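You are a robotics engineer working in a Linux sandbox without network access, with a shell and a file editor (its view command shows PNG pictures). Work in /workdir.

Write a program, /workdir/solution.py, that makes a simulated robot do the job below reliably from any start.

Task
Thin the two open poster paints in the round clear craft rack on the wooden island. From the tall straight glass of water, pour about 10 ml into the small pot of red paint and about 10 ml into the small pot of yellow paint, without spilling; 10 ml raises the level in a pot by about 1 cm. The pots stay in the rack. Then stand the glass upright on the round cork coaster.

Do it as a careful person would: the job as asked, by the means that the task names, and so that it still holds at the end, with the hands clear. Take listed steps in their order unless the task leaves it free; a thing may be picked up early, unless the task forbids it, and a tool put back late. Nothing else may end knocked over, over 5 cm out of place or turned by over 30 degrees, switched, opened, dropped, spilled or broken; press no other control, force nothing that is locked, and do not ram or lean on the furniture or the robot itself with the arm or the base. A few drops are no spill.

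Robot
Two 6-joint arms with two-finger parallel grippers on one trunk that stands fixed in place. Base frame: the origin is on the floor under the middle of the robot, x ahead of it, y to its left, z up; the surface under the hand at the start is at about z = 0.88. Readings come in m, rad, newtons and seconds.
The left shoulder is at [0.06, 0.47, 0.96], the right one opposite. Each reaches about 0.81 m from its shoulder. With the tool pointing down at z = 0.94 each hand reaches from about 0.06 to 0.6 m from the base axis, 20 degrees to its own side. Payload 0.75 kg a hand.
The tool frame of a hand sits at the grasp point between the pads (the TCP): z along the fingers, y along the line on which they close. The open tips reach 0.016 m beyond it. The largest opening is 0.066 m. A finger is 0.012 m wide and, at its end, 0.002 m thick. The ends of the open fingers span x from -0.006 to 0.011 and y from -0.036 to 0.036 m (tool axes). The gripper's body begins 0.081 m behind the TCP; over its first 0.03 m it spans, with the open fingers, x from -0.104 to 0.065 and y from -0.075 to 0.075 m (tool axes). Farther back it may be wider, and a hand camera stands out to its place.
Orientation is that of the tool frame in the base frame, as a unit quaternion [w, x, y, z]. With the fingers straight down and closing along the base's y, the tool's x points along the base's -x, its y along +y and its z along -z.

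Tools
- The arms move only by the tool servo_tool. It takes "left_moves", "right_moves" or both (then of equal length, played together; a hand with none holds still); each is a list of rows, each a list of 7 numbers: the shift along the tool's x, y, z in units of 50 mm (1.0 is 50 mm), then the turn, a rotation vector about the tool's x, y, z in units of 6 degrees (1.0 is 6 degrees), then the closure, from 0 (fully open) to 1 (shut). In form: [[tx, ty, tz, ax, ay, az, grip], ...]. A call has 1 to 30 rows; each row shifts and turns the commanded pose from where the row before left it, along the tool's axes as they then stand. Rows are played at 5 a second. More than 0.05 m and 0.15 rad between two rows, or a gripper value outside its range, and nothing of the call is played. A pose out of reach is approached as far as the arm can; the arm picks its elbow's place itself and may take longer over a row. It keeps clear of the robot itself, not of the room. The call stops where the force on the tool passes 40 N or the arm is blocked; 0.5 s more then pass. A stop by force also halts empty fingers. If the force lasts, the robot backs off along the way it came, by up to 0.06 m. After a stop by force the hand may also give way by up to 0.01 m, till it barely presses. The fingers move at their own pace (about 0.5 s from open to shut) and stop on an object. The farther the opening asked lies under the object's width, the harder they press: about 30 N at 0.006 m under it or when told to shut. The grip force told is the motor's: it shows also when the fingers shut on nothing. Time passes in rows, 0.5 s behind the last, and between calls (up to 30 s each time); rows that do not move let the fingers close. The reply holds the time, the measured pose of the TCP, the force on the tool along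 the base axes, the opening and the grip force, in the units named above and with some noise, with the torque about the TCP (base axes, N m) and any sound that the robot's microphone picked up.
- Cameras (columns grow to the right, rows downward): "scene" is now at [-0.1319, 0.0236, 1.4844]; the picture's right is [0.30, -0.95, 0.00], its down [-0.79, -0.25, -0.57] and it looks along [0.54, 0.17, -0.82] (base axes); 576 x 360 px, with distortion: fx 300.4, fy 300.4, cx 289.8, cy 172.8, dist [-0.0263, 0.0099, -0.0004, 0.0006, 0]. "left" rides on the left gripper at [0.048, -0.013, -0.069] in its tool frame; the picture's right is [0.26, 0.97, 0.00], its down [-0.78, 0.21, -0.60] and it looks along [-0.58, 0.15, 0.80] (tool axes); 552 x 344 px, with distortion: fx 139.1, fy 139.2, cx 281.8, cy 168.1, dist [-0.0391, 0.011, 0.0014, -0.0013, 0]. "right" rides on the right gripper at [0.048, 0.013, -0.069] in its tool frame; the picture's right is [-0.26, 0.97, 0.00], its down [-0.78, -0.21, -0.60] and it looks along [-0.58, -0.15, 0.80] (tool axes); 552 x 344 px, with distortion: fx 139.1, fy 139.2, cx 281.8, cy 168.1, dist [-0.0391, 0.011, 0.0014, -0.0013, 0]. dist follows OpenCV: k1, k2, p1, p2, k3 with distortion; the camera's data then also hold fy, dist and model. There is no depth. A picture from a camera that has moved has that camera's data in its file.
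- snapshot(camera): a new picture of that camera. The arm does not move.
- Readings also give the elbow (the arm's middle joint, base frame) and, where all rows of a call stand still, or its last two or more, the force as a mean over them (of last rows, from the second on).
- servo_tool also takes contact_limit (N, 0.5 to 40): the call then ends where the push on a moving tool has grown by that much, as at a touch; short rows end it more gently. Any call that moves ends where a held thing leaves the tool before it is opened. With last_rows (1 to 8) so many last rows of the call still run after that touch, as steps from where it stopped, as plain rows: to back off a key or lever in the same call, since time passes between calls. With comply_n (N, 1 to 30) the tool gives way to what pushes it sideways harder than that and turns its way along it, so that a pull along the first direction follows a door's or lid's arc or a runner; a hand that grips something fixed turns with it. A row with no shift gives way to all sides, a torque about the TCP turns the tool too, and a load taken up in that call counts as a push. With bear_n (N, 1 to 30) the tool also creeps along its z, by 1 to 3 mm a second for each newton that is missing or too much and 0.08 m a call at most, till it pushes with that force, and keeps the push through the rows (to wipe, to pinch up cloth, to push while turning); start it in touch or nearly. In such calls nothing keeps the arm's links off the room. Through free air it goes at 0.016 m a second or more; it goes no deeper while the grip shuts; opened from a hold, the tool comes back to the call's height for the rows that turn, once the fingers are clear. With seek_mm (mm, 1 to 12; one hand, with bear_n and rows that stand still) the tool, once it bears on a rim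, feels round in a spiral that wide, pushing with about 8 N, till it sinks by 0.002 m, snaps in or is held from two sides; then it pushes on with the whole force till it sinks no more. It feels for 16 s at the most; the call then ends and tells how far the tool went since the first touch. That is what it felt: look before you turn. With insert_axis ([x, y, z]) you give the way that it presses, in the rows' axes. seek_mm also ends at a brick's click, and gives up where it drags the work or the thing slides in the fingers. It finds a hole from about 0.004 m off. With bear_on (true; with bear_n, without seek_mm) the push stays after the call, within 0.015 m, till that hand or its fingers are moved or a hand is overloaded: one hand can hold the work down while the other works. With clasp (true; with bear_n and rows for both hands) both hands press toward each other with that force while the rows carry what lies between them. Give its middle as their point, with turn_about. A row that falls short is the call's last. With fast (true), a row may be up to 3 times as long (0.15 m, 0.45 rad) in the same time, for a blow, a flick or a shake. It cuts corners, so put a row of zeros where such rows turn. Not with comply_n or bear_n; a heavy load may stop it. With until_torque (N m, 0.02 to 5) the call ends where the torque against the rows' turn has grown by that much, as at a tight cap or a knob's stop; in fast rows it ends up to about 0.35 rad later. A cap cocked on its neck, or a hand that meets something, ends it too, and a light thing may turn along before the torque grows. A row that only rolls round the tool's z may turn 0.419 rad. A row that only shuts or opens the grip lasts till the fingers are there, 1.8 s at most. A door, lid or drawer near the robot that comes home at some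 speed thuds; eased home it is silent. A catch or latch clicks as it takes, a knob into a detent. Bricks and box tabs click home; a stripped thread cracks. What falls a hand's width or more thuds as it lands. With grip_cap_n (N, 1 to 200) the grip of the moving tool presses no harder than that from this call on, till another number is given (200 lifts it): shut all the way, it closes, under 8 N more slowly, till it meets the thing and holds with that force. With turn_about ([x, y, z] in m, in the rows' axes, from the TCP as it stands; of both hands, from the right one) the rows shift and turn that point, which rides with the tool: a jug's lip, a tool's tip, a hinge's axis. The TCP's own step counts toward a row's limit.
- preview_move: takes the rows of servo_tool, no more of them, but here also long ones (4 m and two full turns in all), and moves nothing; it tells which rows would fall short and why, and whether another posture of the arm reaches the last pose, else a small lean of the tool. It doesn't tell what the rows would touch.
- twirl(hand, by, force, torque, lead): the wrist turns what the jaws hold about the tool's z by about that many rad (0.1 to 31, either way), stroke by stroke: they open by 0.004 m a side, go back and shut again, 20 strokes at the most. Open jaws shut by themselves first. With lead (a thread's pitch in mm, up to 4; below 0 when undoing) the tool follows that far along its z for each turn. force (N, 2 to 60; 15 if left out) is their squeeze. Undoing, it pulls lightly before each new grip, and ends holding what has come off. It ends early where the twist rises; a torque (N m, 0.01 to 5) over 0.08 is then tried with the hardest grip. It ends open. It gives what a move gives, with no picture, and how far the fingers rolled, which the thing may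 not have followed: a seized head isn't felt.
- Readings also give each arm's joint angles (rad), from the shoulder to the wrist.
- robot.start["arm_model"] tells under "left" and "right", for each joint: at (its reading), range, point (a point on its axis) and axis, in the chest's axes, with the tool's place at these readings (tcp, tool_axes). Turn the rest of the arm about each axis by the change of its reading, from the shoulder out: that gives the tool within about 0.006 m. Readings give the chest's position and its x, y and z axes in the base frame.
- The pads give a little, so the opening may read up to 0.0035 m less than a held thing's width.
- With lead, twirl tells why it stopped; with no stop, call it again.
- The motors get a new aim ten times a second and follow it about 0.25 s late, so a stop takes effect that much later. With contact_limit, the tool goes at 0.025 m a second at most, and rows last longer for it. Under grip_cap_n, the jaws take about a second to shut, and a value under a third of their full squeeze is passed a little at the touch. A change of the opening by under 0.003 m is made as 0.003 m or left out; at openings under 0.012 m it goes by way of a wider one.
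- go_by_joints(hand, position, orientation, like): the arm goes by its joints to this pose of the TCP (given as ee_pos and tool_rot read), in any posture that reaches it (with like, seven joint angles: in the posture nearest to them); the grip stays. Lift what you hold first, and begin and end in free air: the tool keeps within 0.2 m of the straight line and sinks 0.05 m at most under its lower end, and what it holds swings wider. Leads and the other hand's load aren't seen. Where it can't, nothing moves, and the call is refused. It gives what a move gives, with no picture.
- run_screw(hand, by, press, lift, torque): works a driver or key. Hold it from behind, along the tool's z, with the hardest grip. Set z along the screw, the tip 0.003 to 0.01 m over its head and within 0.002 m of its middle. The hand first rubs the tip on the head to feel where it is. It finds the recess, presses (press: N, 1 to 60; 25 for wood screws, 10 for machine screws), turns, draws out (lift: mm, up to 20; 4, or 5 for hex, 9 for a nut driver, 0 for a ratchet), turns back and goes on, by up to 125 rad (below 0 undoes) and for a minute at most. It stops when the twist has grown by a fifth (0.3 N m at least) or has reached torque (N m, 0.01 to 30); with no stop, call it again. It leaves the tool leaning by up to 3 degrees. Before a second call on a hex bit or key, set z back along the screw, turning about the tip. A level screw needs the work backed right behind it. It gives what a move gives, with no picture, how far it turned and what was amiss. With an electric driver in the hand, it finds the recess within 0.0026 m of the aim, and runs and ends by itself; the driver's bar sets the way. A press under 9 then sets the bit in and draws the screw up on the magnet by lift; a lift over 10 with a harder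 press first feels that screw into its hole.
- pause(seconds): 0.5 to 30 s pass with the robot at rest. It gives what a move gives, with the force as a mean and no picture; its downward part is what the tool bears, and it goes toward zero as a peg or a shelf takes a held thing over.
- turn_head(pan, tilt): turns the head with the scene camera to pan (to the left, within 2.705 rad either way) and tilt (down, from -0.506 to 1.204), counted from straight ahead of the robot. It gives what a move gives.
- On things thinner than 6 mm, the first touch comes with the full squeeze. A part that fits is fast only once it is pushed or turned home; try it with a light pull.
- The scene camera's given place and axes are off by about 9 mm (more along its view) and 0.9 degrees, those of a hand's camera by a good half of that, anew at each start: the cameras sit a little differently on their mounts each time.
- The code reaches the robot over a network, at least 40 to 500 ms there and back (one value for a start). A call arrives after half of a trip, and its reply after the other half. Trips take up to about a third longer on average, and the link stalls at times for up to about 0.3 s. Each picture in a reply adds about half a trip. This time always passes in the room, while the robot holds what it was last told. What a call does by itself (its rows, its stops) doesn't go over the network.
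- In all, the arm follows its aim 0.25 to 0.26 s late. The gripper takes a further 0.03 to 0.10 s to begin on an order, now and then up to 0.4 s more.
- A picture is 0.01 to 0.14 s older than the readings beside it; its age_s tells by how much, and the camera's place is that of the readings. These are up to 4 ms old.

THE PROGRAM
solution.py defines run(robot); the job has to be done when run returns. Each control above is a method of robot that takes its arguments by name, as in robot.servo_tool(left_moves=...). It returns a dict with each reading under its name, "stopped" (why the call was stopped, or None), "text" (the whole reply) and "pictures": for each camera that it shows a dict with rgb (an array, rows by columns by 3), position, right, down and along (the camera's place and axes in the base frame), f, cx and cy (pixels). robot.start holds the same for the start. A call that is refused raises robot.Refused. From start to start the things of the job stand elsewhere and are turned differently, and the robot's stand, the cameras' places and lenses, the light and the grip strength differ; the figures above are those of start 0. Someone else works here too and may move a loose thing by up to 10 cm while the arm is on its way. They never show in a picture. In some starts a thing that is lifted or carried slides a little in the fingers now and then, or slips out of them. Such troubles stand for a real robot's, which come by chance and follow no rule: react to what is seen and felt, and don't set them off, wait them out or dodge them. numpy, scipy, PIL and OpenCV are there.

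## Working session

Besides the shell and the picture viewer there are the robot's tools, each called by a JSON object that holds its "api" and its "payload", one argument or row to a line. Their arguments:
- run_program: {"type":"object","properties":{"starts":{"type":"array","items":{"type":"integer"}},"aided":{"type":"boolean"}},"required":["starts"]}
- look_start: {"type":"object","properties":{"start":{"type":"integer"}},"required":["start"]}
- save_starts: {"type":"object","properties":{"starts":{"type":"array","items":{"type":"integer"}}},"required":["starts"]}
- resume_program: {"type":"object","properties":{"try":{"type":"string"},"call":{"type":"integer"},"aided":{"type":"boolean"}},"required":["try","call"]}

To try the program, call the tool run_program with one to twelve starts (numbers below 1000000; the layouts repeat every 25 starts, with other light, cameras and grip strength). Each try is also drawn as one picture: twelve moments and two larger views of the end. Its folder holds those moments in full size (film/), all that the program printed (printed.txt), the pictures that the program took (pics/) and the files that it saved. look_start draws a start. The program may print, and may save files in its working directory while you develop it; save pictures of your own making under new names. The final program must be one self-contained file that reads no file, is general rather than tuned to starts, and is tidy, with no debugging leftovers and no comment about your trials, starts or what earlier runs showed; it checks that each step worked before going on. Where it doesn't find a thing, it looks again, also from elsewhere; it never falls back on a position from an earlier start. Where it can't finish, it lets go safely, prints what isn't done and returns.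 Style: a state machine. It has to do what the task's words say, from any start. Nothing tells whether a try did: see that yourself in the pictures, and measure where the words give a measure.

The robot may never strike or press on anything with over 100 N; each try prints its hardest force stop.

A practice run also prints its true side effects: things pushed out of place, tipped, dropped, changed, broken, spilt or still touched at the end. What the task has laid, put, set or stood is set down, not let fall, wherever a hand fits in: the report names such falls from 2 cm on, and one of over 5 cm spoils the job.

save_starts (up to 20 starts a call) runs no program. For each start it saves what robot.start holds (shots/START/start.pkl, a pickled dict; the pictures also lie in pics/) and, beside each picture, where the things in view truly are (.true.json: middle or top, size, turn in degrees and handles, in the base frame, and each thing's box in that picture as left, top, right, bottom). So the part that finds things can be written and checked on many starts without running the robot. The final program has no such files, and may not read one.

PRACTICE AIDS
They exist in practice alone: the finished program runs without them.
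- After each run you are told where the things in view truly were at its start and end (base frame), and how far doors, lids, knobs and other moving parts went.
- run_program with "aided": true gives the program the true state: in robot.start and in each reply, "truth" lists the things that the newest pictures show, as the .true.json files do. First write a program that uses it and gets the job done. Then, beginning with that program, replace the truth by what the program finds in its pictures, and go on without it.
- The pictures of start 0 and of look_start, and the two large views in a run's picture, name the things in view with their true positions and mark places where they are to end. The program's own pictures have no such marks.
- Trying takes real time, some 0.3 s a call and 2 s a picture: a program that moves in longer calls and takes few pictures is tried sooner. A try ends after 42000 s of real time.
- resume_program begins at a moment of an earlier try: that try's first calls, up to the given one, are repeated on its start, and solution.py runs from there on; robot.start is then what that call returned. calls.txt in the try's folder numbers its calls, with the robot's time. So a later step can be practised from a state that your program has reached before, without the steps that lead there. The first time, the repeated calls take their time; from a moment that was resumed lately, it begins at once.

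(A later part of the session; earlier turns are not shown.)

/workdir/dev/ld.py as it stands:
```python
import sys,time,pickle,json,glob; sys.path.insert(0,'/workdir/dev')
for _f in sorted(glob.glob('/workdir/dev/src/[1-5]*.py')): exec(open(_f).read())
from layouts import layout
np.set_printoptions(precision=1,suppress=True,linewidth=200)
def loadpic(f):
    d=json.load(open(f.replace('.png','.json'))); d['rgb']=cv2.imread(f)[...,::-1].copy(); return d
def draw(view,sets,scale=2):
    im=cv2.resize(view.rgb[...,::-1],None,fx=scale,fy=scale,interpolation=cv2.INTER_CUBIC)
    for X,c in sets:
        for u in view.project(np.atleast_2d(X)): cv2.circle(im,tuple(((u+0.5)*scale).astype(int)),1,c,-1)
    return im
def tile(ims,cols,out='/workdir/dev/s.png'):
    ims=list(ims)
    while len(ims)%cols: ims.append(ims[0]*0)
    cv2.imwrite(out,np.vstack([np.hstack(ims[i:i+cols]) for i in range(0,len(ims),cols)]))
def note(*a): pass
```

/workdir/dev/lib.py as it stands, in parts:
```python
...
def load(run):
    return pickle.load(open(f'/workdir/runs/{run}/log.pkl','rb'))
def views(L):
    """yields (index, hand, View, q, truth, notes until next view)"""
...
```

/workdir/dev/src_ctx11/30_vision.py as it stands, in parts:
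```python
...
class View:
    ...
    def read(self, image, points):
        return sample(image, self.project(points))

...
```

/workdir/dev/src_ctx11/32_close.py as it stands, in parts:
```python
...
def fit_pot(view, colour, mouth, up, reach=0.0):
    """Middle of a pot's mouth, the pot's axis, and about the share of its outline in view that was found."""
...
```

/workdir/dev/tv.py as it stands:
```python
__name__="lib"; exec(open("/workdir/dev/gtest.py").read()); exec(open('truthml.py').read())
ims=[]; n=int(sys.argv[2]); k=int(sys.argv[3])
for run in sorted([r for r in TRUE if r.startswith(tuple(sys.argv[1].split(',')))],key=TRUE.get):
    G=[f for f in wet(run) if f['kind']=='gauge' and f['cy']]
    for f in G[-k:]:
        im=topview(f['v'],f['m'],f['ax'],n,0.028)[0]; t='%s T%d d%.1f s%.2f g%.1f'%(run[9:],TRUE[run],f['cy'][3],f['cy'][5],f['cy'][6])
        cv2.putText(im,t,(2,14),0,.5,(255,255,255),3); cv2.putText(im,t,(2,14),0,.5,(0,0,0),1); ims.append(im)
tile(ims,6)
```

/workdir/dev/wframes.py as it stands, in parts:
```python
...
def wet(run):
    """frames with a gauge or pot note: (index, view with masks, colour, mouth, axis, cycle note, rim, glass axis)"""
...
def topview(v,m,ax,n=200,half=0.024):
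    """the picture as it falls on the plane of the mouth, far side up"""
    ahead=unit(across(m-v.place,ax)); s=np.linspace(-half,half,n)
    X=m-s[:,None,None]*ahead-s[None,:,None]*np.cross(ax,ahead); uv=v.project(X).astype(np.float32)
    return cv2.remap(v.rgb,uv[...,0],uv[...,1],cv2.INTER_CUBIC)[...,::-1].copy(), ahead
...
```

```bash
cd /workdir/dev; ls /workdir/runs | tail -40; python - <<'E'
s=open('truthml.py').read()
if '031_' not in s:
    s=s.replace("TRUE=","REST.update({'031_start%d'%k:v for k,v in {141:73,142:94,143:92,144:102,146:99,147:96,149:85,152:86,155:95,156:79,181:90}.items()})\nTRUE=")
    open('truthml.py','w').write(s)
E
cat truthml.py; cat gtest.py; cat cyc.py; python cyc.py 031; python cyc.py 030
```

```text
028_start152
028_start155
028_start156
028_start181
029_start141
029_start142
029_start143
029_start144
029_start145
029_start146
029_start147
029_start149
029_start152
029_start155
029_start156
029_start181
030_start141
030_start142
030_start143
030_start144
030_start145
030_start146
030_start147
030_start149
030_start152
030_start155
030_start156
030_start181
031_start141
031_start142
031_start143
031_start144
031_start145
031_start146
031_start147
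031_start149
031_start152
031_start155
031_start156
031_start181
FULL={141:87,142:108,143:106,144:116,145:95,146:113,147:108,149:99,152:97,155:106,156:91,181:104}
REST={'030_start141':77,'030_start142':97,'030_start143':97,'030_start144':107,'030_start145':88,'030_start146':104,'030_start147':98,'030_start149':90,'030_start152':91,'030_start156':83,'030_start181':96}
REST.update({'031_start%d'%k:v for k,v in {141:73,142:94,143:92,144:102,146:99,147:96,149:85,152:86,155:95,156:79,181:90}.items()})
TRUE={r:FULL[int(r[9:])]-v for r,v in REST.items()}
exec(open('/workdir/dev/wframes.py').read().split("if __name__")[0])
import glob,os
def frames(runs):
    out=[]
    for run in runs:
        for f in wet(run):
            f['run']=run; out.append(f)
    return out
def strip(v,m,ax,n=100):
    """unrolled far wall: rows depth 0..16 mm, columns angle"""
    ahead=unit(across(m-v.place,ax)); a=np.linspace(-0.9,0.9,n)[:,None]; d=np.linspace(0,0.018,n)
    X=(m+POT_BORE*(np.cos(a)*ahead-np.sin(a)*np.cross(ax,ahead)))[None]-d[:,None,None]*ax; uv=v.project(X).astype(np.float32)
    im=cv2.remap(v.rgb,uv[...,0],uv[...,1],cv2.INTER_CUBIC)[...,::-1].copy(); im[~v.shows(X)]//=3; return im
def cell(f,d,n=130,label=None):
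    im=topview(f['v'],f['m'],f['ax'],n)[0]; s=strip(f['v'],f['m'],f['ax'],n)
    if d is not None: y=int(d/0.018*n); cv2.line(s,(0,y),(14,y),(0,255,0),1); cv2.line(s,(n-14,y),(n,y),(0,255,0),1)
    cv2.putText(im,label or '%d %s'%(f['i'],'%.1f'%(d*1e3) if d is not None else '-'),(2,12),0,.45,(255,255,255),1); return np.vstack([im,s])
if __name__=='__main__':
    F=[f for f in frames(sys.argv[1].split(',')) if f['colour']==sys.argv[2] and f['kind']=='gauge']; print(len(F))
    F=[F[int(k)] for k in np.linspace(0,len(F)-1,min(len(F),int(sys.argv[3])))]
    tile([cell(f,liquid_depth(f['v'],f['m'],f['ax'])) for f in F],12)
import sys,glob,re
for f in sorted(glob.glob('/workdir/runs/%s*/say.txt'%sys.argv[1])):
    col=None; out=''; way=None; seen=0; first=True
    for l in open(f):
        w=l.replace('[',' ').replace(']',' ').split()
        if len(w)<4: continue
        if w[3]=='way': way=w[4:7]
        if w[3]=='gauge': seen=float(w[-1])
        if w[3]=='play': hand=w[4][0]
        if w[3]=='TROUBLE': out+=' !'+' '.join(w[4:])[:38]+'!'
        if w[3]=='cycle':
            if w[4]!=col: col=w[4]; out+='\n  %s%s h%d:'%(hand,col[0],float(way[2])*1e3+.1)
            out+=' %.1f>%.1f/%d'%(float(w[5]),float(w[6]),float(w[8])*10+.5)+('(%.1f)'%float(w[9]) if float(w[9])>0.7 else '')
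            if len(sys.argv)>2: out+='[%.0f %.0f %.0f s%.1f]'%(*map(float,w[12:15]),seen)
        last=w
    print(f.split('/')[-2],'real %s'%last[1],out)
031_start141 real 2160 
  ry h15: 70.5>11.3/0 72.7>11.3/0 74.9>11.2/0 77.1>11.1/0 79.3>7.5/0(3.2) 79.3>6.7/0(4.7) 79.2>6.4/0(5.3) 80.0>5.2/2(6.7) 79.8>4.2/1(7.3) 80.5>0.0/4(9.6)
031_start142 real 1907 
  ry h18: 70.5>11.4/0 72.7>11.8/0 74.9>11.3/0 77.1>9.5/0(1.4) 77.8>5.7/0(4.9) 77.3>6.8/1(5.7) 78.0>0.0/8(9.6)
031_start143 real 1847 
  rr h18: 70.5>10.3/0 72.7>10.4/0 74.9>10.2/0 77.1>9.6/0 78.6>6.2/0(3.7) 78.4>2.8/2(6.7) 78.1>3.8/7(8.0) 78.3>0.0/12(10.5)
031_start144 real 1818 
  rr h18: 70.5>10.0/0 72.7>9.4/0 74.8>8.6/0(1.1) 75.5>6.8/0(3.1) 75.9>3.1/5(6.8) 75.3>0.0/11(9.8)
031_start145 real 2417 
  rr h18: 70.5>9.3/0 72.7>9.0/0 74.9>8.2/0(0.7) 76.1>9.6/0 77.4>8.1/0(0.7) 78.9>5.0/0(3.7) 78.8>5.0/1(4.9) 79.4>4.7/2(6.2) 79.4>5.1/4(7.5) 79.9>4.1/4(8.5) 79.4>4.0/4(8.3) 79.9>3.8/7(8.8)
031_start146 real 2084 
  ry h15: 70.5>11.3/0 72.7>11.3/0 74.9>11.3/0 77.1>10.0/0(0.9) 78.2>5.4/1(5.0) 78.2>3.3/5(7.9) 77.9>3.0/6(8.8)
031_start147 real 1883  !the glass slid in the fingers!
  ry h18: 70.5>11.4/0 72.7>11.5/0 74.9>11.5/0 77.1>10.0/0(0.9) 78.2>7.1/0(3.8) 78.1>5.6/0(5.5) 78.4>3.4/3(7.5) 78.6>0.0/9(9.9)
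031_start149 real 1965 
  ly h18: 70.5>10.3/0 72.7>10.3/0 74.9>9.1/0(0.8) 76.1>9.5/0(1.4) 77.0>8.5/0(2.1) 77.5>6.8/0(3.5) 77.9>4.6/1(5.5) 78.2>4.8/6(7.6) 78.4>0.0/8(9.9)
031_start152 real 1651 
  ry h15: 70.5>11.6/0 72.7>11.4/0 74.9>11.4/1 77.1>11.7/0 79.3>9.1/0(1.9) 79.6>7.4/1(4.1) 79.6>5.4/0(5.8) 80.0>4.9/1(6.9) 79.8>3.7/4(7.9) 80.3>4.0/9(9.1)
031_start155 real 1549 
  ry h15: 70.5>12.0/0 72.7>12.3/0 74.9>10.8/1(0.7) 76.1>11.0/1(1.6) 76.8>8.6/0(3.3) 77.2>6.3/0(5.2) 77.5>5.1/0(6.8) 77.2>4.8/3(7.6) 77.8>4.1/9(9.0)
031_start156 real 1571 
  ry h15: 70.5>11.2/0 72.7>11.5/0 74.9>11.4/0 77.1>10.9/0 79.3>9.4/0(1.4) 80.0>5.1/0(4.9) 80.1>5.2/4(7.0) 79.6>3.8/6(7.8) 80.1>14.2/11(10.0)
031_start181 real 2339 
  ry h15: 70.5>10.9/0 72.7>10.9/0 74.9>11.0/0 77.1>6.6/0(2.9) 77.1>3.2/5(7.5) 76.9>4.9/3(8.7) 76.2>4.2/0(8.0) 76.9>4.0/2(7.5) 77.6>3.9/4(8.0) 78.3>4.1/2(7.7) 79.0>2.4/7(8.4) 79.1>0.0/10(10.2)
030_start141 real 1906 
  lr h15: 70.5>11.0/0 72.7>10.8/0 74.9>10.7/1 77.1>10.7/0 79.2>8.2/0(2.4) 79.4>7.3/0(3.9) 79.4>7.3/0(4.4) 80.1>7.9/0(5.1) 80.5>6.9/0(4.3) 81.6>3.6/3(7.0) 81.3>3.6/8(8.3)
030_start142 real 1444 
  lr h24: 70.5>10.1/0 72.7>10.3/0 74.9>10.0/0 77.1>8.1/0(1.5) 77.5>5.2/0(4.4) 77.7>4.8/5(6.9) 77.5>4.1/11(9.2)
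030_start143 real 971 
  rr h18: 70.5>10.4/0 72.7>10.4/0 74.9>10.4/0 77.1>10.0/0 79.1>5.0/2(5.2) 78.2>0.0/8(9.4)
030_start144 real 1509 
  rr h18: 70.5>10.6/0 72.7>10.6/0 74.9>10.8/0 77.1>8.1/1(1.8) 77.8>4.0/1(5.7) 77.0>3.1/1(7.1) 77.2>0.0/9(9.5)
030_start145 real 1591 
  rr h18: 70.5>9.1/0 72.7>9.3/1 74.9>9.2/0 77.1>7.7/0(0.9) 78.0>3.0/7(6.7) 77.4>0.0/10(10.4)
030_start146 real 1717 
  lr h12: 70.5>10.0/0 72.7>10.1/0 74.9>10.2/0 77.1>9.4/1 78.8>5.7/2(4.0) 78.7>4.9/6(7.2) 78.1>4.3/8(8.7)
030_start147 real 1394 
  lr h18: 70.5>10.8/0 72.7>10.7/0 74.9>10.4/0 77.1>8.7/0(1.7) 77.7>5.2/0(5.1) 77.3>4.0/3(6.8) 76.8>3.6/4(7.3) 77.4>3.5/6(7.8)
030_start149 real 1367 
  lr h27: 70.5>10.1/0 72.7>9.3/0 74.3>9.1/1(1.1) 75.0>9.4/1(1.1) 76.1>8.2/1(2.1) 76.7>6.3/0(3.8) 76.6>7.2/3(5.7) 76.6>7.2/4(6.8) 77.0>7.4/5(7.9)
030_start152 real 1219 
  lr h18: 70.5>10.0/0 72.7>10.0/0 74.9>10.2/0 77.1>9.9/0 79.3>6.0/1(3.5) 78.9>6.3/5(6.6) 79.0>5.8/5(8.0)
030_start155 real 1592  !the left arm was stopped: stopped in r! !the glass is not in the fingers! !the hand's camera does not show the gl! !the hand's camera does not show the gl! !the hand's camera does not show the gl! !the hand's camera does not show the gl! !the hand's camera does not show the gl! !the hand's camera does not show the gl! !the hand's camera does not show the gl! !the hand's camera does not show the gl! !the hand's camera does not show the gl! !the hand's camera does not show the gl! !the hand's camera does not show the gl! !the hand's camera does not show the gl! !the hand's camera does not show the gl! !the hand's camera does not show the gl! !the hand's camera does not show the gl! !the hand's camera does not show the gl! !the hand's camera does not show the gl!
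030_start156 real 1506  !the place for the glass is too near th! !the place for the glass is too near th! !the glass may have been moved!
  lr h18: 70.5>9.7/0 72.7>9.8/0 74.9>9.7/0 77.1>9.2/0 78.8>6.5/1(3.0) 78.7>3.8/4(6.1) 78.1>3.8/6(7.4) 78.1>3.5/8(8.5)
030_start181 real 1583  !the place for the glass is too near th! !the place for the glass is too near th!
  lr h15: 70.5>10.1/0 72.7>10.1/1 74.9>10.1/1 77.1>7.5/1(1.9) 77.6>5.7/2(4.7) 77.6>4.9/5(6.9) 77.6>0.0/10(10.2)
```

```bash
cd /workdir/dev; cat src/10_base.py | head -60; cat wframes.py | head -60; python tv.py 031 240 3
```

```text
"""Thins the red and the yellow poster paint from the glass of water, then stands the glass on its coaster.

The glass is held just under its rim with the hand's camera above it. That camera then sees
the rim, the pot's mouth and the level in the pot in one picture, and the pour is steered by it.
Lengths are in metres and angles in radians unless a name or a comment says otherwise.
"""
from collections import Counter, namedtuple
from copy import copy

import cv2
import numpy as np
from scipy.ndimage import map_coordinates
from scipy.optimize import least_squares
from scipy.spatial.transform import Rotation

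DEG = np.pi / 180
UP = np.array([0.0, 0.0, 1.0])

# Sizes of the things of the job.
TABLE = 0.88
GLASS_RADIUS, GLASS_HEIGHT, RIM_RADIUS = 0.031, 0.15, 0.030
WATER_RADIUS, WATER_UNDER_RIM = 0.028, (0.086, 0.122)
COASTER_RADIUS, COASTER_TOP = 0.05, TABLE + 0.006
POT_RADIUS, POT_SHOULDER, POT_NECK, POT_MOUTH, POT_BORE = 0.0205, 0.0043, 0.0138, 0.0153, 0.018
POT_TOP = TABLE + 0.064
LID_TOP, LOOSE_LID_TOP, TALL_THINGS_TOP = TABLE + 0.077, TABLE + 0.014, TABLE + 0.32
TRUNK_FRONT, TRUNK_TOP = 0.15, TABLE + 0.015

# The rack, in its own axes with the origin on its pivot: a low front with the pots, a tall back.
RACK_RADIUS, RACK_FRONT_TOP, RACK_DIVIDER = 0.138, TABLE + 0.06, -0.038
RACK_WALL_TOP, RACK_CONTENTS_TOP = TABLE + 0.125, TABLE + 0.2
RACK_YELLOW = np.array([-0.077, -0.080, 0.0])
RACK_LIDS = np.array([[-0.101, -0.037, 0.0], [-0.108, 0.010, 0.0], [-0.060, -0.020, 0.0]])


class Trouble(Exception):
    """A step did not work."""


# ---------------------------------------------------------------- geometry

def norm(v):
    return np.linalg.norm(v, axis=-1)


def unit(v):
    v = np.asarray(v, float)
    return v / np.maximum(norm(v), 1e-12)[..., None]


def across(v, axis):
    """The part of v at right angles to a unit axis."""
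    return v - (v * axis).sum(-1, keepdims=True) * axis


def angle_between(a, b):
    return np.arccos(np.clip((a * b).sum(-1), -1, 1))


def turn(vector):
exec(open('/workdir/dev/lib.py').read())
def wet(run):
    """frames with a gauge or pot note: (index, view with masks, colour, mouth, axis, cycle note, rim, glass axis)"""
    out=[]; colour='red'; hd=None; fm={}
    L=load(run)
    for e in L[:4]:
        if e[0]=='note' and e[1][0]=='hold': hd=holdof(e[1])
        if e[0]=='note' and e[1][0]=='colour': colour=e[1][1]
    for i,h,v,q,T,N in views(L):
        for n in N:
            if n[0]=='hold' and n[3]>0.4: hd=holdof(n)
        G=[n for n in N if n[0] in('gauge','pot')]; Cy=[n for n in N if n[0]=='cycle']
        if not G: continue
        if G[0][0]=='pot': colour=G[0][1]
        g=G[0][1:] if G[0][0]=='gauge' else G[0][2:]; m=np.array(g[0])*1e-3; ax=unit(np.r_[np.array(g[1])*DEG,1])
        p,R=forward(h,q)[:2]
        if h not in fm: fm[h]=finger_mask(View(v.picture,(v.place-p)@R,v.axes@R))
        v.hidden=fm[h]; rim,ga=p+R@hd.rim,R@hd.axis
        out.append(dict(i=i,v=v.behind(glass_mask(v,rim,ga)),colour=colour,m=m,ax=ax,cy=Cy[0] if Cy else None,rim=rim,ga=ga,kind=G[0][0],seen=g[2]))
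    return out
def topview(v,m,ax,n=200,half=0.024):
    """the picture as it falls on the plane of the mouth, far side up"""
    ahead=unit(across(m-v.place,ax)); s=np.linspace(-half,half,n)
    X=m-s[:,None,None]*ahead-s[None,:,None]*np.cross(ax,ahead); uv=v.project(X).astype(np.float32)
    return cv2.remap(v.rgb,uv[...,0],uv[...,1],cv2.INTER_CUBIC)[...,::-1].copy(), ahead
if __name__=='__main__':
    run,a,b,cols,n=sys.argv[1],*map(int,sys.argv[2:6]); ims=[]
    for f in wet(run):
        if a<=f['i']<=b:
            im,ahead=topview(f['v'],f['m'],f['ax'],n)
            lip=f['rim']-GLASS_RADIUS*unit(across(f['ax'],f['ga']))-f['m']; P=lambda d:(int(n/2-d@np.cross(f['ax'],ahead)/0.048*n),int(n/2-d@ahead/0.048*n))
            cv2.arrowedLine(im,P(lip),P(lip+0.005*f['ga']),(0,255,0),1)
            c=f['cy']; cv2.putText(im,'%d'%f['i']+(' %.1f %.1f'%(c[2],c[3]) if c else ''),(3,14),0,.5,(255,255,255),1); ims.append(im)
    tile(ims,cols)
```

View /workdir/dev/s.png

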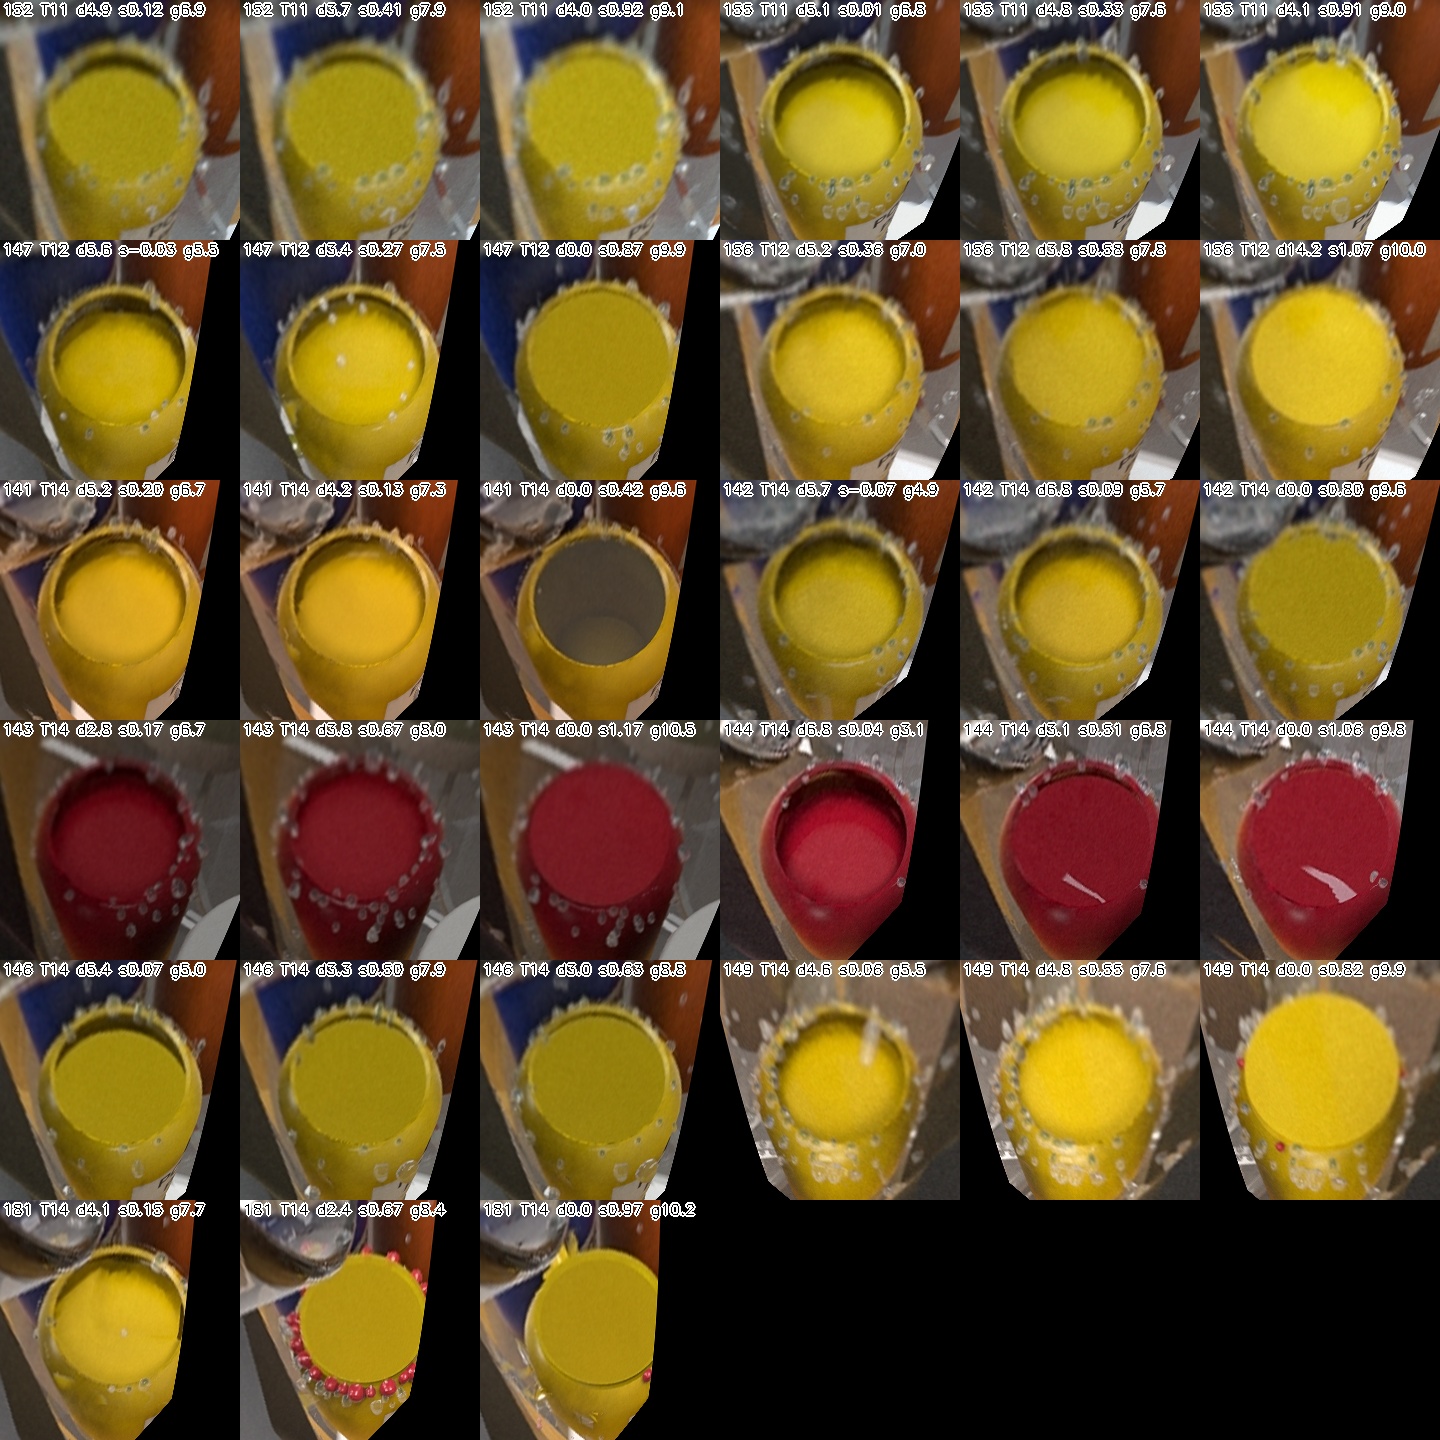

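```bash
cd /workdir/dev; python tv.py 030 240 3
```

```text
(no output)
```

View /workdir/dev/s.png

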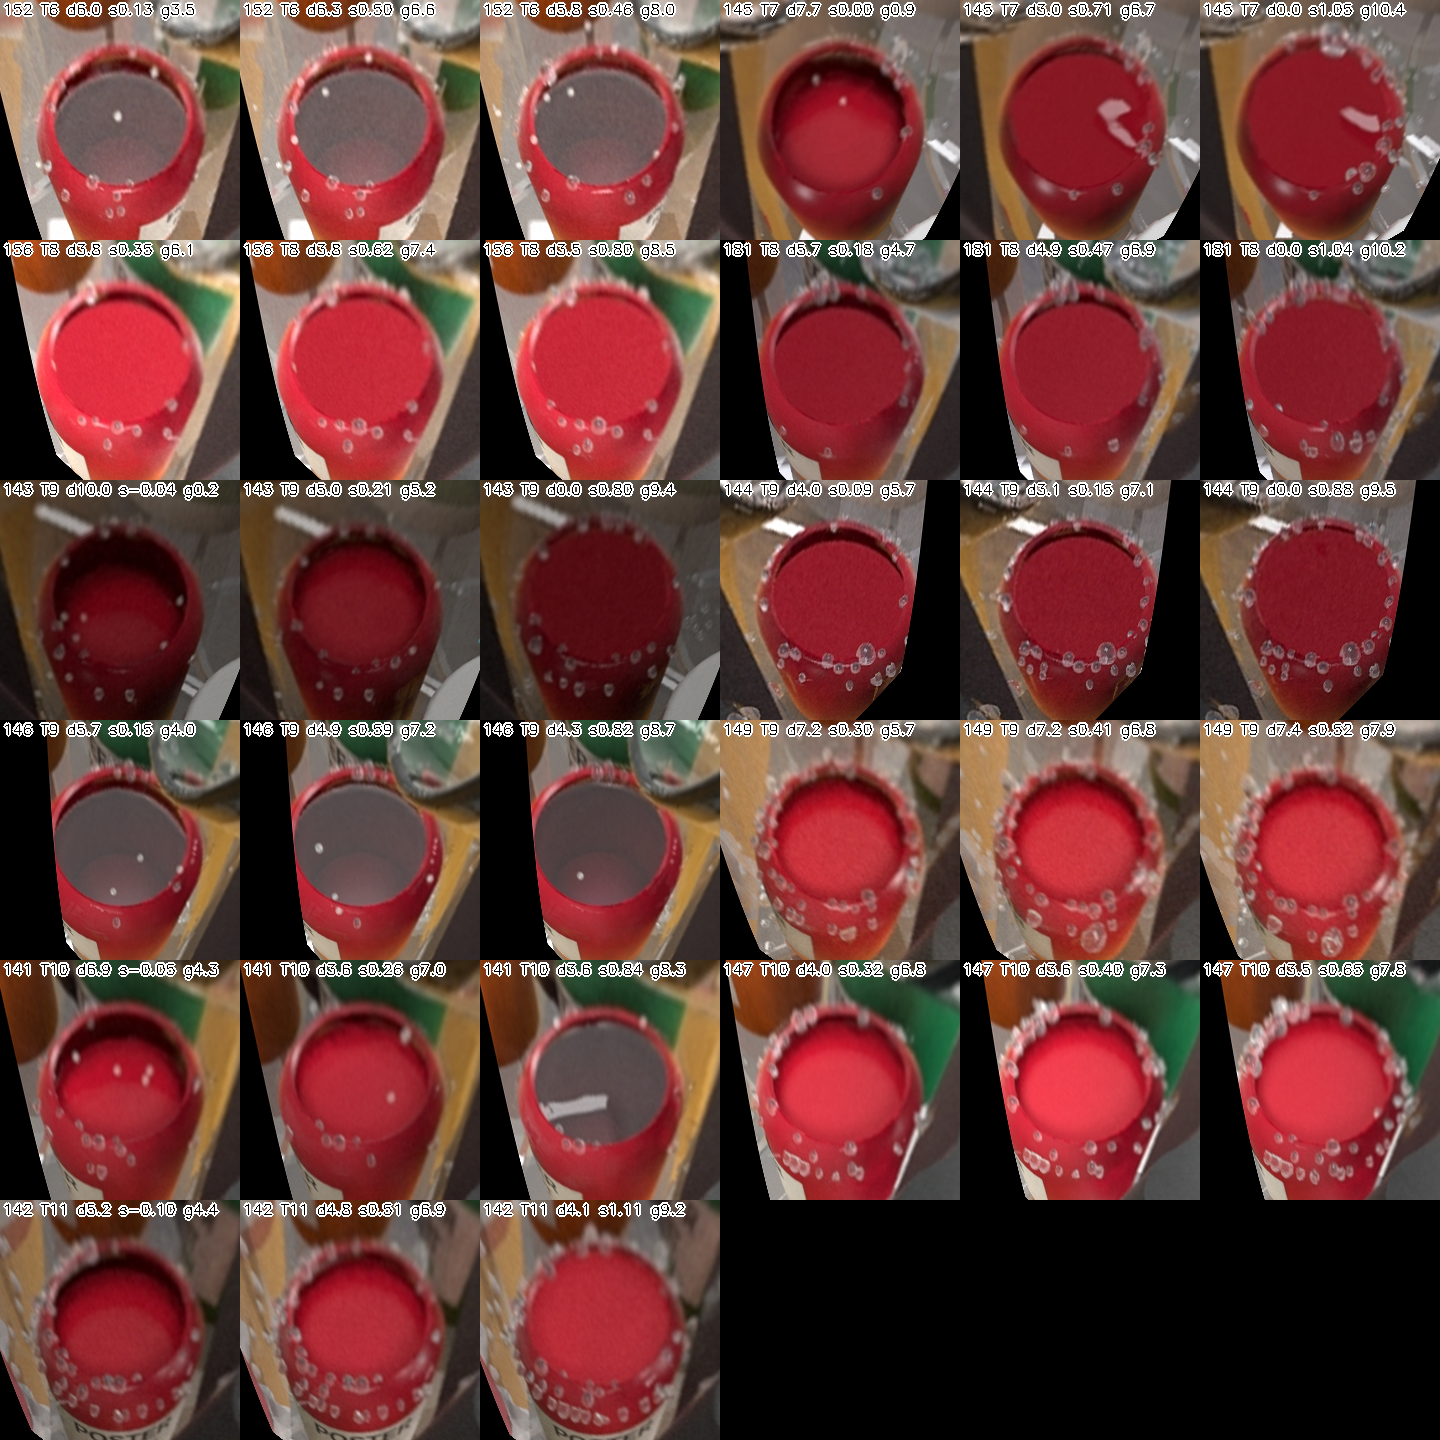

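```bash
cd /workdir; ls shots | head -3; python - <<'E'
import json,glob
for f in sorted(glob.glob('/workdir/shots/*/pics/*scene.true.json'))[:3]:
    d=json.load(open(f))
    for t in (d if isinstance(d,list) else d.get('things',d)):
        s=json.dumps(t)
        if 'paint' in s or 'glass' in s: print(s[:400])
    print()
E
cd dev; cat lib.py | head -70
```

```text
0
1
10
{"name": "tall glass", "centre": [0.393, -0.059, 0.955], "size": [0.064, 0.062, 0.15], "yaw": 12.0, "tilt": 0, "foot_top_z": [0.88, 1.03], "box": [375, 99, 417, 162]}
{"name": "poster paint pot", "centre": [0.328, 0.258, 0.92], "size": [0.041, 0.041, 0.047], "yaw": -90.0, "tilt": 0, "foot_top_z": [0.897, 0.944], "box": [252, 123, 269, 146]}
{"name": "poster paint pot", "centre": [0.343, 0.12, 0.92], "size": [0.041, 0.041, 0.047], "yaw": -90.0, "tilt": 0, "foot_top_z": [0.897, 0.944], "box": [307, 130, 324, 154]}
{"name": "paint pot lid", "centre": [0.319, 0.163, 0.951], "size": [0.039, 0.039, 0.013], "yaw": -90.0, "tilt": 0, "foot_top_z": [0.944, 0.957], "box": [287, 129, 304, 145]}
{"name": "paint pot lid", "centre": [0.312, 0.21, 0.951], "size": [0.039, 0.039, 0.013], "yaw": -90.0, "tilt": 0, "foot_top_z": [0.944, 0.957], "box": [267, 127, 285, 143]}
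{"name": "paint pot lid", "centre": [0.361, 0.18, 0.951], "size": [0.039, 0.039, 0.013], "yaw": -90.0, "tilt": 0, "foot_top_z": [0.944, 0.957], "box": [286, 115, 303, 131]}
{"name": "poster paint pot", "centre": [0.319, 0.163, 0.92], "size": [0.041, 0.041, 0.047], "yaw": -90.0, "tilt": 0, "foot_top_z": [0.897, 0.944], "box": [287, 138, 304, 157]}

{"name": "tall glass", "centre": [0.435, -0.085, 0.955], "size": [0.064, 0.062, 0.15], "yaw": 63.0, "tilt": 0, "foot_top_z": [0.88, 1.03], "box": [278, 98, 301, 149]}
{"name": "poster paint pot", "centre": [0.328, 0.208, 0.92], "size": [0.041, 0.041, 0.047], "yaw": -90.0, "tilt": 0, "foot_top_z": [0.897, 0.944], "box": [181, 161, 200, 181]}
{"name": "poster paint pot", "centre": [0.343, 0.07, 0.92], "size": [0.041, 0.041, 0.047], "yaw": -90.0, "tilt": 0, "foot_top_z": [0.897, 0.944], "box": [231, 151, 248, 172]}
{"name": "paint pot lid", "centre": [0.312, 0.16, 0.951], "size": [0.039, 0.039, 0.013], "yaw": -90.0, "tilt": 0, "foot_top_z": [0.944, 0.957], "box": [197, 160, 213, 175]}
{"name": "paint pot lid", "centre": [0.319, 0.113, 0.951], "size": [0.039, 0.039, 0.013], "yaw": -90.0, "tilt": 0, "foot_top_z": [0.944, 0.957], "box": [215, 156, 231, 170]}
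{"name": "paint pot lid", "centre": [0.361, 0.13, 0.951], "size": [0.039, 0.039, 0.013], "yaw": -90.0, "tilt": 0, "foot_top_z": [0.944, 0.957], "box": [209, 145, 225, 159]}
{"name": "poster paint pot", "centre": [0.312, 0.16, 0.92], "size": [0.041, 0.041, 0.047], "yaw": -90.0, "tilt": 0, "foot_top_z": [0.897, 0.944], "box": [198, 167, 217, 185]}
{"name": "poster paint pot", "centre": [0.319, 0.113, 0.92], "size": [0.041, 0.041, 0.047], "yaw": -90.0, "tilt": 0, "foot_top_z": [0.897, 0.944], "box": [216, 164, 233, 181]}

{"name": "tall glass", "centre": [0.437, -0.053, 0.955], "size": [0.064, 0.062, 0.15], "yaw": 92.0, "tilt": 0, "foot_top_z": [0.88, 1.03], "box": [268, 147, 289, 193]}
{"name": "poster paint pot", "centre": [0.393, 0.208, 0.92], "size": [0.041, 0.041, 0.047], "yaw": -90.0, "tilt": 0, "foot_top_z": [0.897, 0.944], "box": [190, 187, 206, 205]}
{"name": "poster paint pot", "centre": [0.408, 0.07, 0.92], "size": [0.041, 0.041, 0.047], "yaw": -90.0, "tilt": 0, "foot_top_z": [0.897, 0.944], "box": [235, 180, 249, 198]}
{"name": "paint pot lid", "centre": [0.377, 0.16, 0.951], "size": [0.039, 0.039, 0.013], "yaw": -90.0, "tilt": 0, "foot_top_z": [0.944, 0.957], "box": [204, 186, 218, 198]}
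{"name": "paint pot lid", "centre": [0.384, 0.113, 0.951], "size": [0.039, 0.039, 0.013], "yaw": -90.0, "tilt": 0, "foot_top_z": [0.944, 0.957], "box": [220, 183, 234, 195]}
{"name": "paint pot lid", "centre": [0.426, 0.13, 0.951], "size": [0.039, 0.039, 0.013], "yaw": -90.0, "tilt": 0, "foot_top_z": [0.944, 0.957], "box": [215, 175, 229, 186]}
{"name": "poster paint pot", "centre": [0.377, 0.16, 0.92], "size": [0.041, 0.041, 0.047], "yaw": -90.0, "tilt": 0, "foot_top_z": [0.897, 0.944], "box": [205, 192, 221, 208]}
{"name": "poster paint pot", "centre": [0.384, 0.113, 0.92], "size": [0.041, 0.041, 0.047], "yaw": -90.0, "tilt": 0, "foot_top_z": [0.897, 0.944], "box": [221, 191, 237, 205]}
{"name": "poster paint pot", "centre": [0.426, 0.13, 0.92], "size": [0.041, 0.041, 0.047], "yaw": -90.0, "tilt": 0, "foot_top_z": [0.897, 0.944], "box": [216, 181, 230, 194]}

exec(open('/workdir/dev/ld.py').read())
def load(run):
    return pickle.load(open(f'/workdir/runs/{run}/log.pkl','rb'))
def views(L):
    """yields (index, hand, View, q, truth, notes until next view)"""
    out=[]
    for i,e in enumerate(L):
        if e[0]=='view':
            j=i-1
            while L[j][0]!='snapshot': j-=1
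            rep=L[j][2]; notes=[]
            for f in L[i+1:]:
                if f[0]=='note': notes.append(f[1])
                else: break
            out.append((i+1,e[1],View(rep['pictures'][e[1]],e[2],e[3]),e[4],rep.get('truth',[]),notes))
    return out
def holdof(n):
    a=np.array(n[2])*DEG; return Hold(np.array(n[1])*1e-3,unit(a))
def crop(v,sets,box,scale,label):
    x0,y0,x1,y1=box; im=draw(v,sets,scale)[int(y0*scale):int(y1*scale),int(x0*scale):int(x1*scale)].copy(); cv2.putText(im,label,(3,16),0,.6,(0,0,255),2); return im
COL=[(0,0,220),(0,150,0),(220,0,0),(0,150,220),(180,0,180),(150,150,0),(0,0,0),(120,120,120),(0,80,140),(255,120,120),(90,200,90),(200,100,255)]
def plot(series,title='',W=520,H=380):
    """series: (x,y,colour index,marker)"""
    im=np.full((H,W,3),255,np.uint8); series=[s for s in series if len(s[0])]
    X=np.concatenate([s[0] for s in series]); Y=np.concatenate([s[1] for s in series]); x0,x1,y0,y1=X.min(),X.max()+1e-9,Y.min(),Y.max()+1e-9
    fx=lambda x:int(45+(x-x0)/(x1-x0)*(W-60)); fy=lambda y:int(H-25-(y-y0)/(y1-y0)*(H-50))
    def ticks(a,b):
        st=10**np.floor(np.log10((b-a)/4)); st*=[m for m in (1,2,5,10) if (b-a)/(st*m)<=9][0]; return np.arange(np.ceil(a/st)*st,b,st)
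    for t in ticks(x0,x1): cv2.line(im,(fx(t),20),(fx(t),H-20),(225,)*3); cv2.putText(im,'%g'%round(t,4),(fx(t)-12,H-5),0,.4,(0,0,0))
    for t in ticks(y0,y1): cv2.line(im,(40,fy(t)),(W,fy(t)),(225,)*3); cv2.putText(im,'%g'%round(t,4),(2,fy(t)+4),0,.4,(0,0,0))
    for x,y,c,m in series:
        P=[(fx(a),fy(b)) for a,b in zip(x,y)]
        if m=='-': cv2.polylines(im,[np.array(P)],False,COL[c%12],1,cv2.LINE_AA)
        else:
            for p in P: cv2.drawMarker(im,p,COL[c%12],{'^':cv2.MARKER_TRIANGLE_UP,'v':cv2.MARKER_TILTED_CROSS,'+':cv2.MARKER_CROSS}[m],7)
    cv2.putText(im,title,(50,14),0,.5,(0,0,0)); return im
```

```bash
cd /workdir/dev; cat > ovf.py <<'E'
__name__="lib"; exec(open("/workdir/dev/gtest.py").read())
ims=[]
for run,col in [('031_start141','yellow'),('031_start142','yellow'),('031_start146','yellow'),('031_start143','red'),('031_start144','red'),('031_start145','red')]:
    G=[f for f in wet(run) if f['kind']=='gauge' and f['cy']]; last=G[-1]
    V=[x for x in views(load(run)) if x[0]>last['i']][:3]
    for k,v in enumerate([last['v']]+[x[2] for x in V]):
        m,ax,seen=fit_pot(v,col,last['m'],last['ax'])
        m=last['m']+ (m-last['m'])*0 if k==0 else m
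        n=340; im=topview(v,m,last['ax'],n,0.028)[0]
        cv2.putText(im,run[9:]+' %d'%k,(2,14),0,.5,(255,255,255),1); ims.append(im)
tile(ims,4)
E
python ovf.py
```

```text
(no output)
```

View /workdir/dev/s.png

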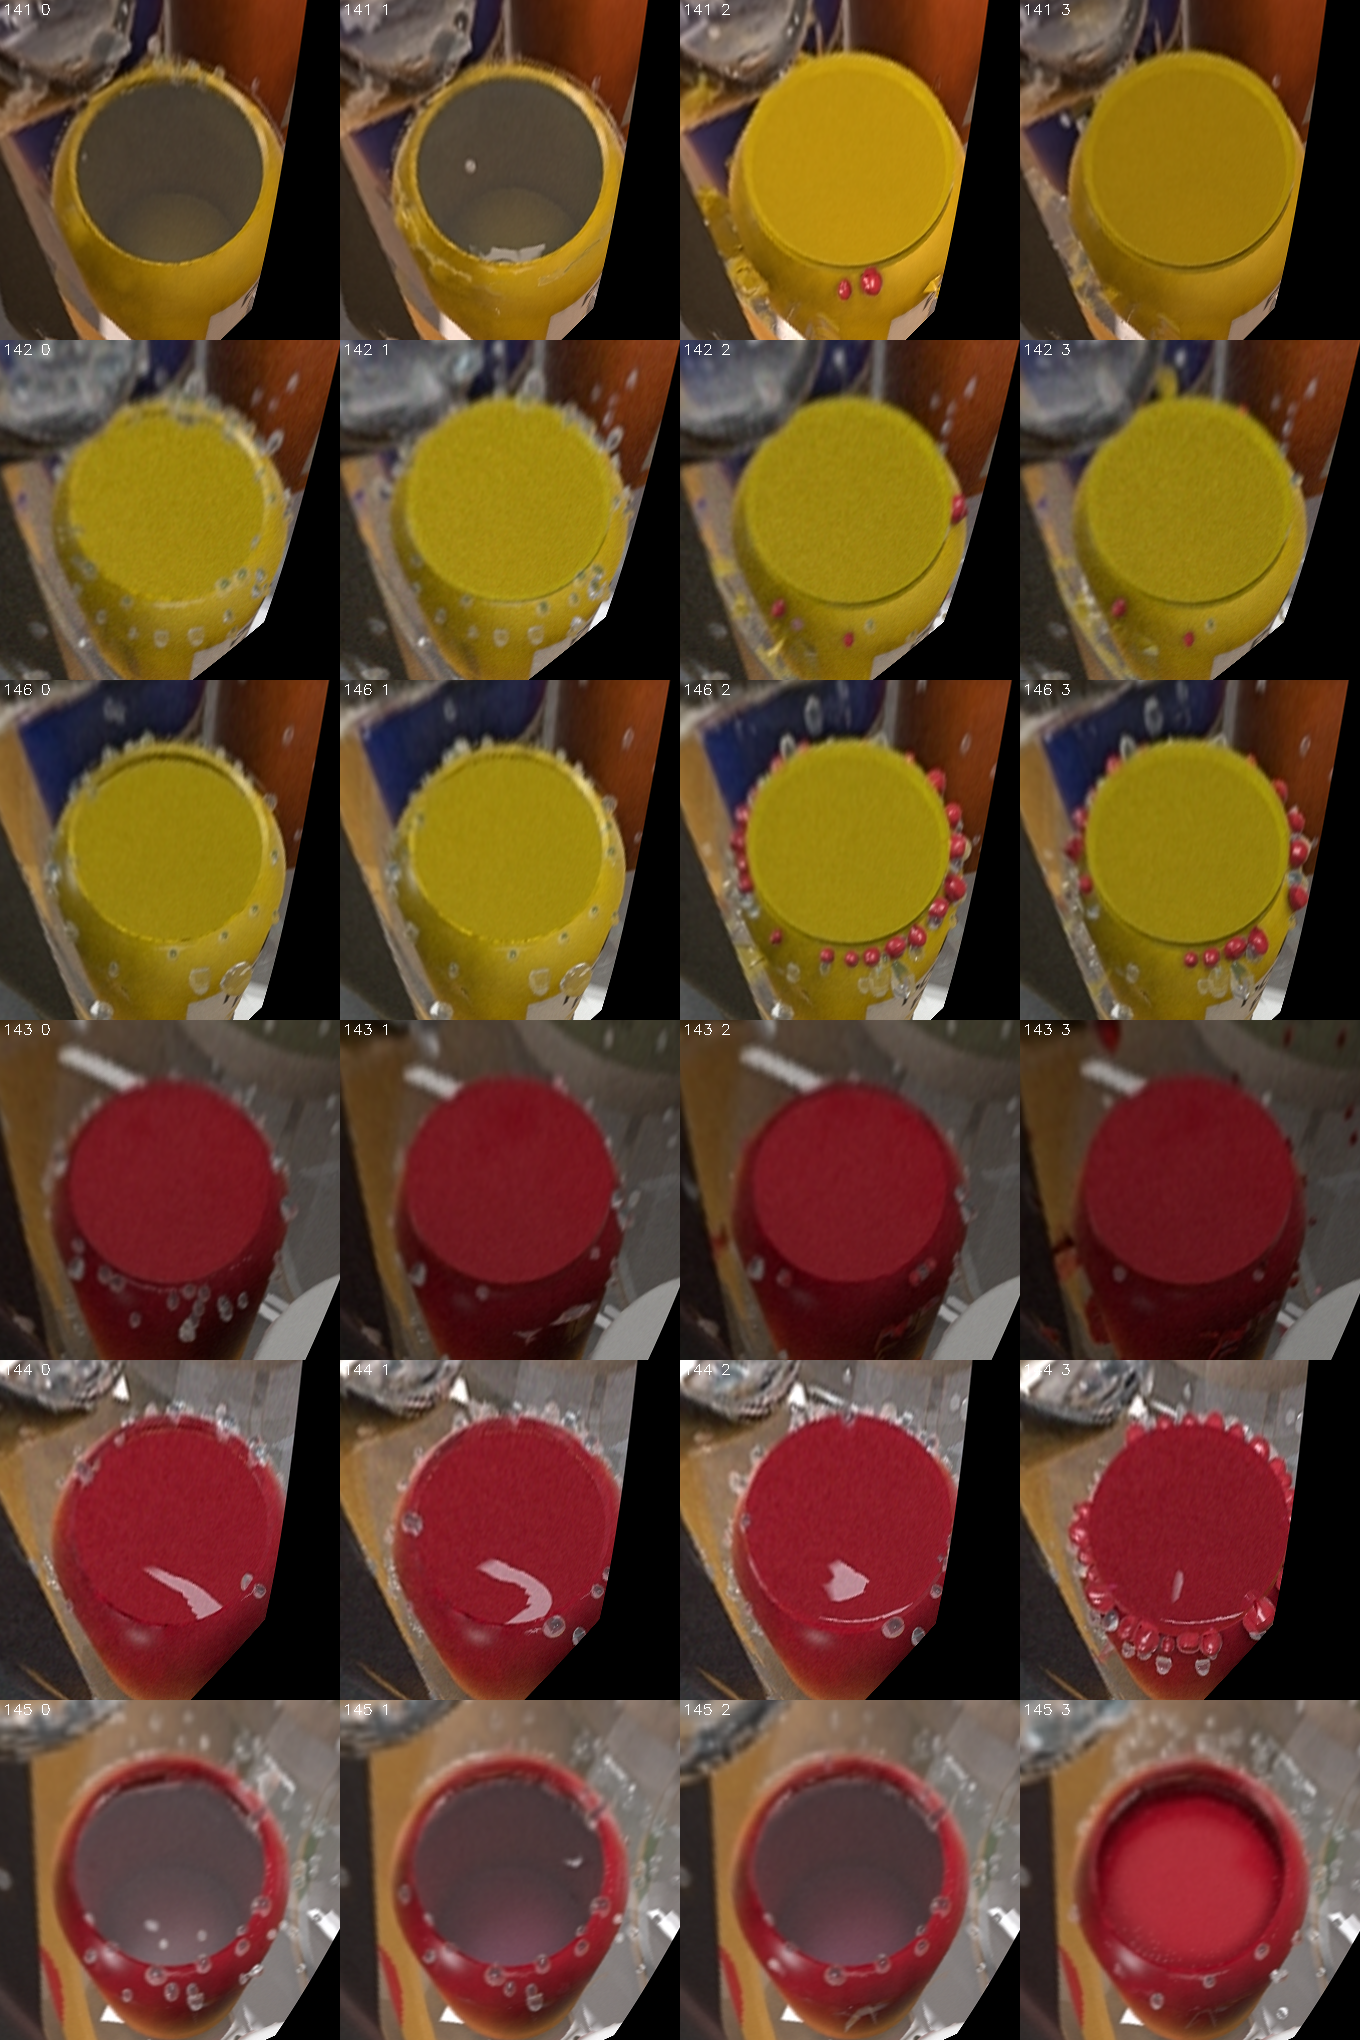

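```bash
cd /workdir/runs; ls 030_start145 030_start145/film; cat 030_start145/printed.txt | tail -8; for s in 143 144 145 152 156 181; do for r in 029 030 031; do echo $r $s $(grep -i "tilt" ${r}_start$s/printed.txt | tr '\n' ' ') ; done; done; tail -5 030_start145/calls.txt | cut -c1-200
```

```text
030_start145:
calls.txt
film
film.png
log.pkl
pics
printed.txt
say.txt
solution.py

030_start145/film:
00_0s.png
01_6s.png
02_25s.png
03_37s.png
04_51s.png
05_65s.png
06_80s.png
07_93s.png
08_107s.png
09_121s.png
10_136s.png
11_148s.png
The red paint has got about 10.4 ml.
tilt 118
029 143 tilt 122
030 143 tilt 134
031 143 tilt 134
029 144 tilt 124
030 144 tilt 123
031 144 tilt 134
029 145 tilt 122
030 145 tilt 118
031 145 tilt 102
029 152 tilt 122
030 152 tilt 134
031 152 tilt 117
029 156 tilt 123
030 156 tilt 134
031 156 tilt 120
029 181 tilt 124
030 181 tilt 134
031 181 tilt 123
61 125.3 s servo_tool
62 129.1 s servo_tool
63 136.0 s servo_tool
64 142.9 s servo_tool
65 147.7 s pause
```

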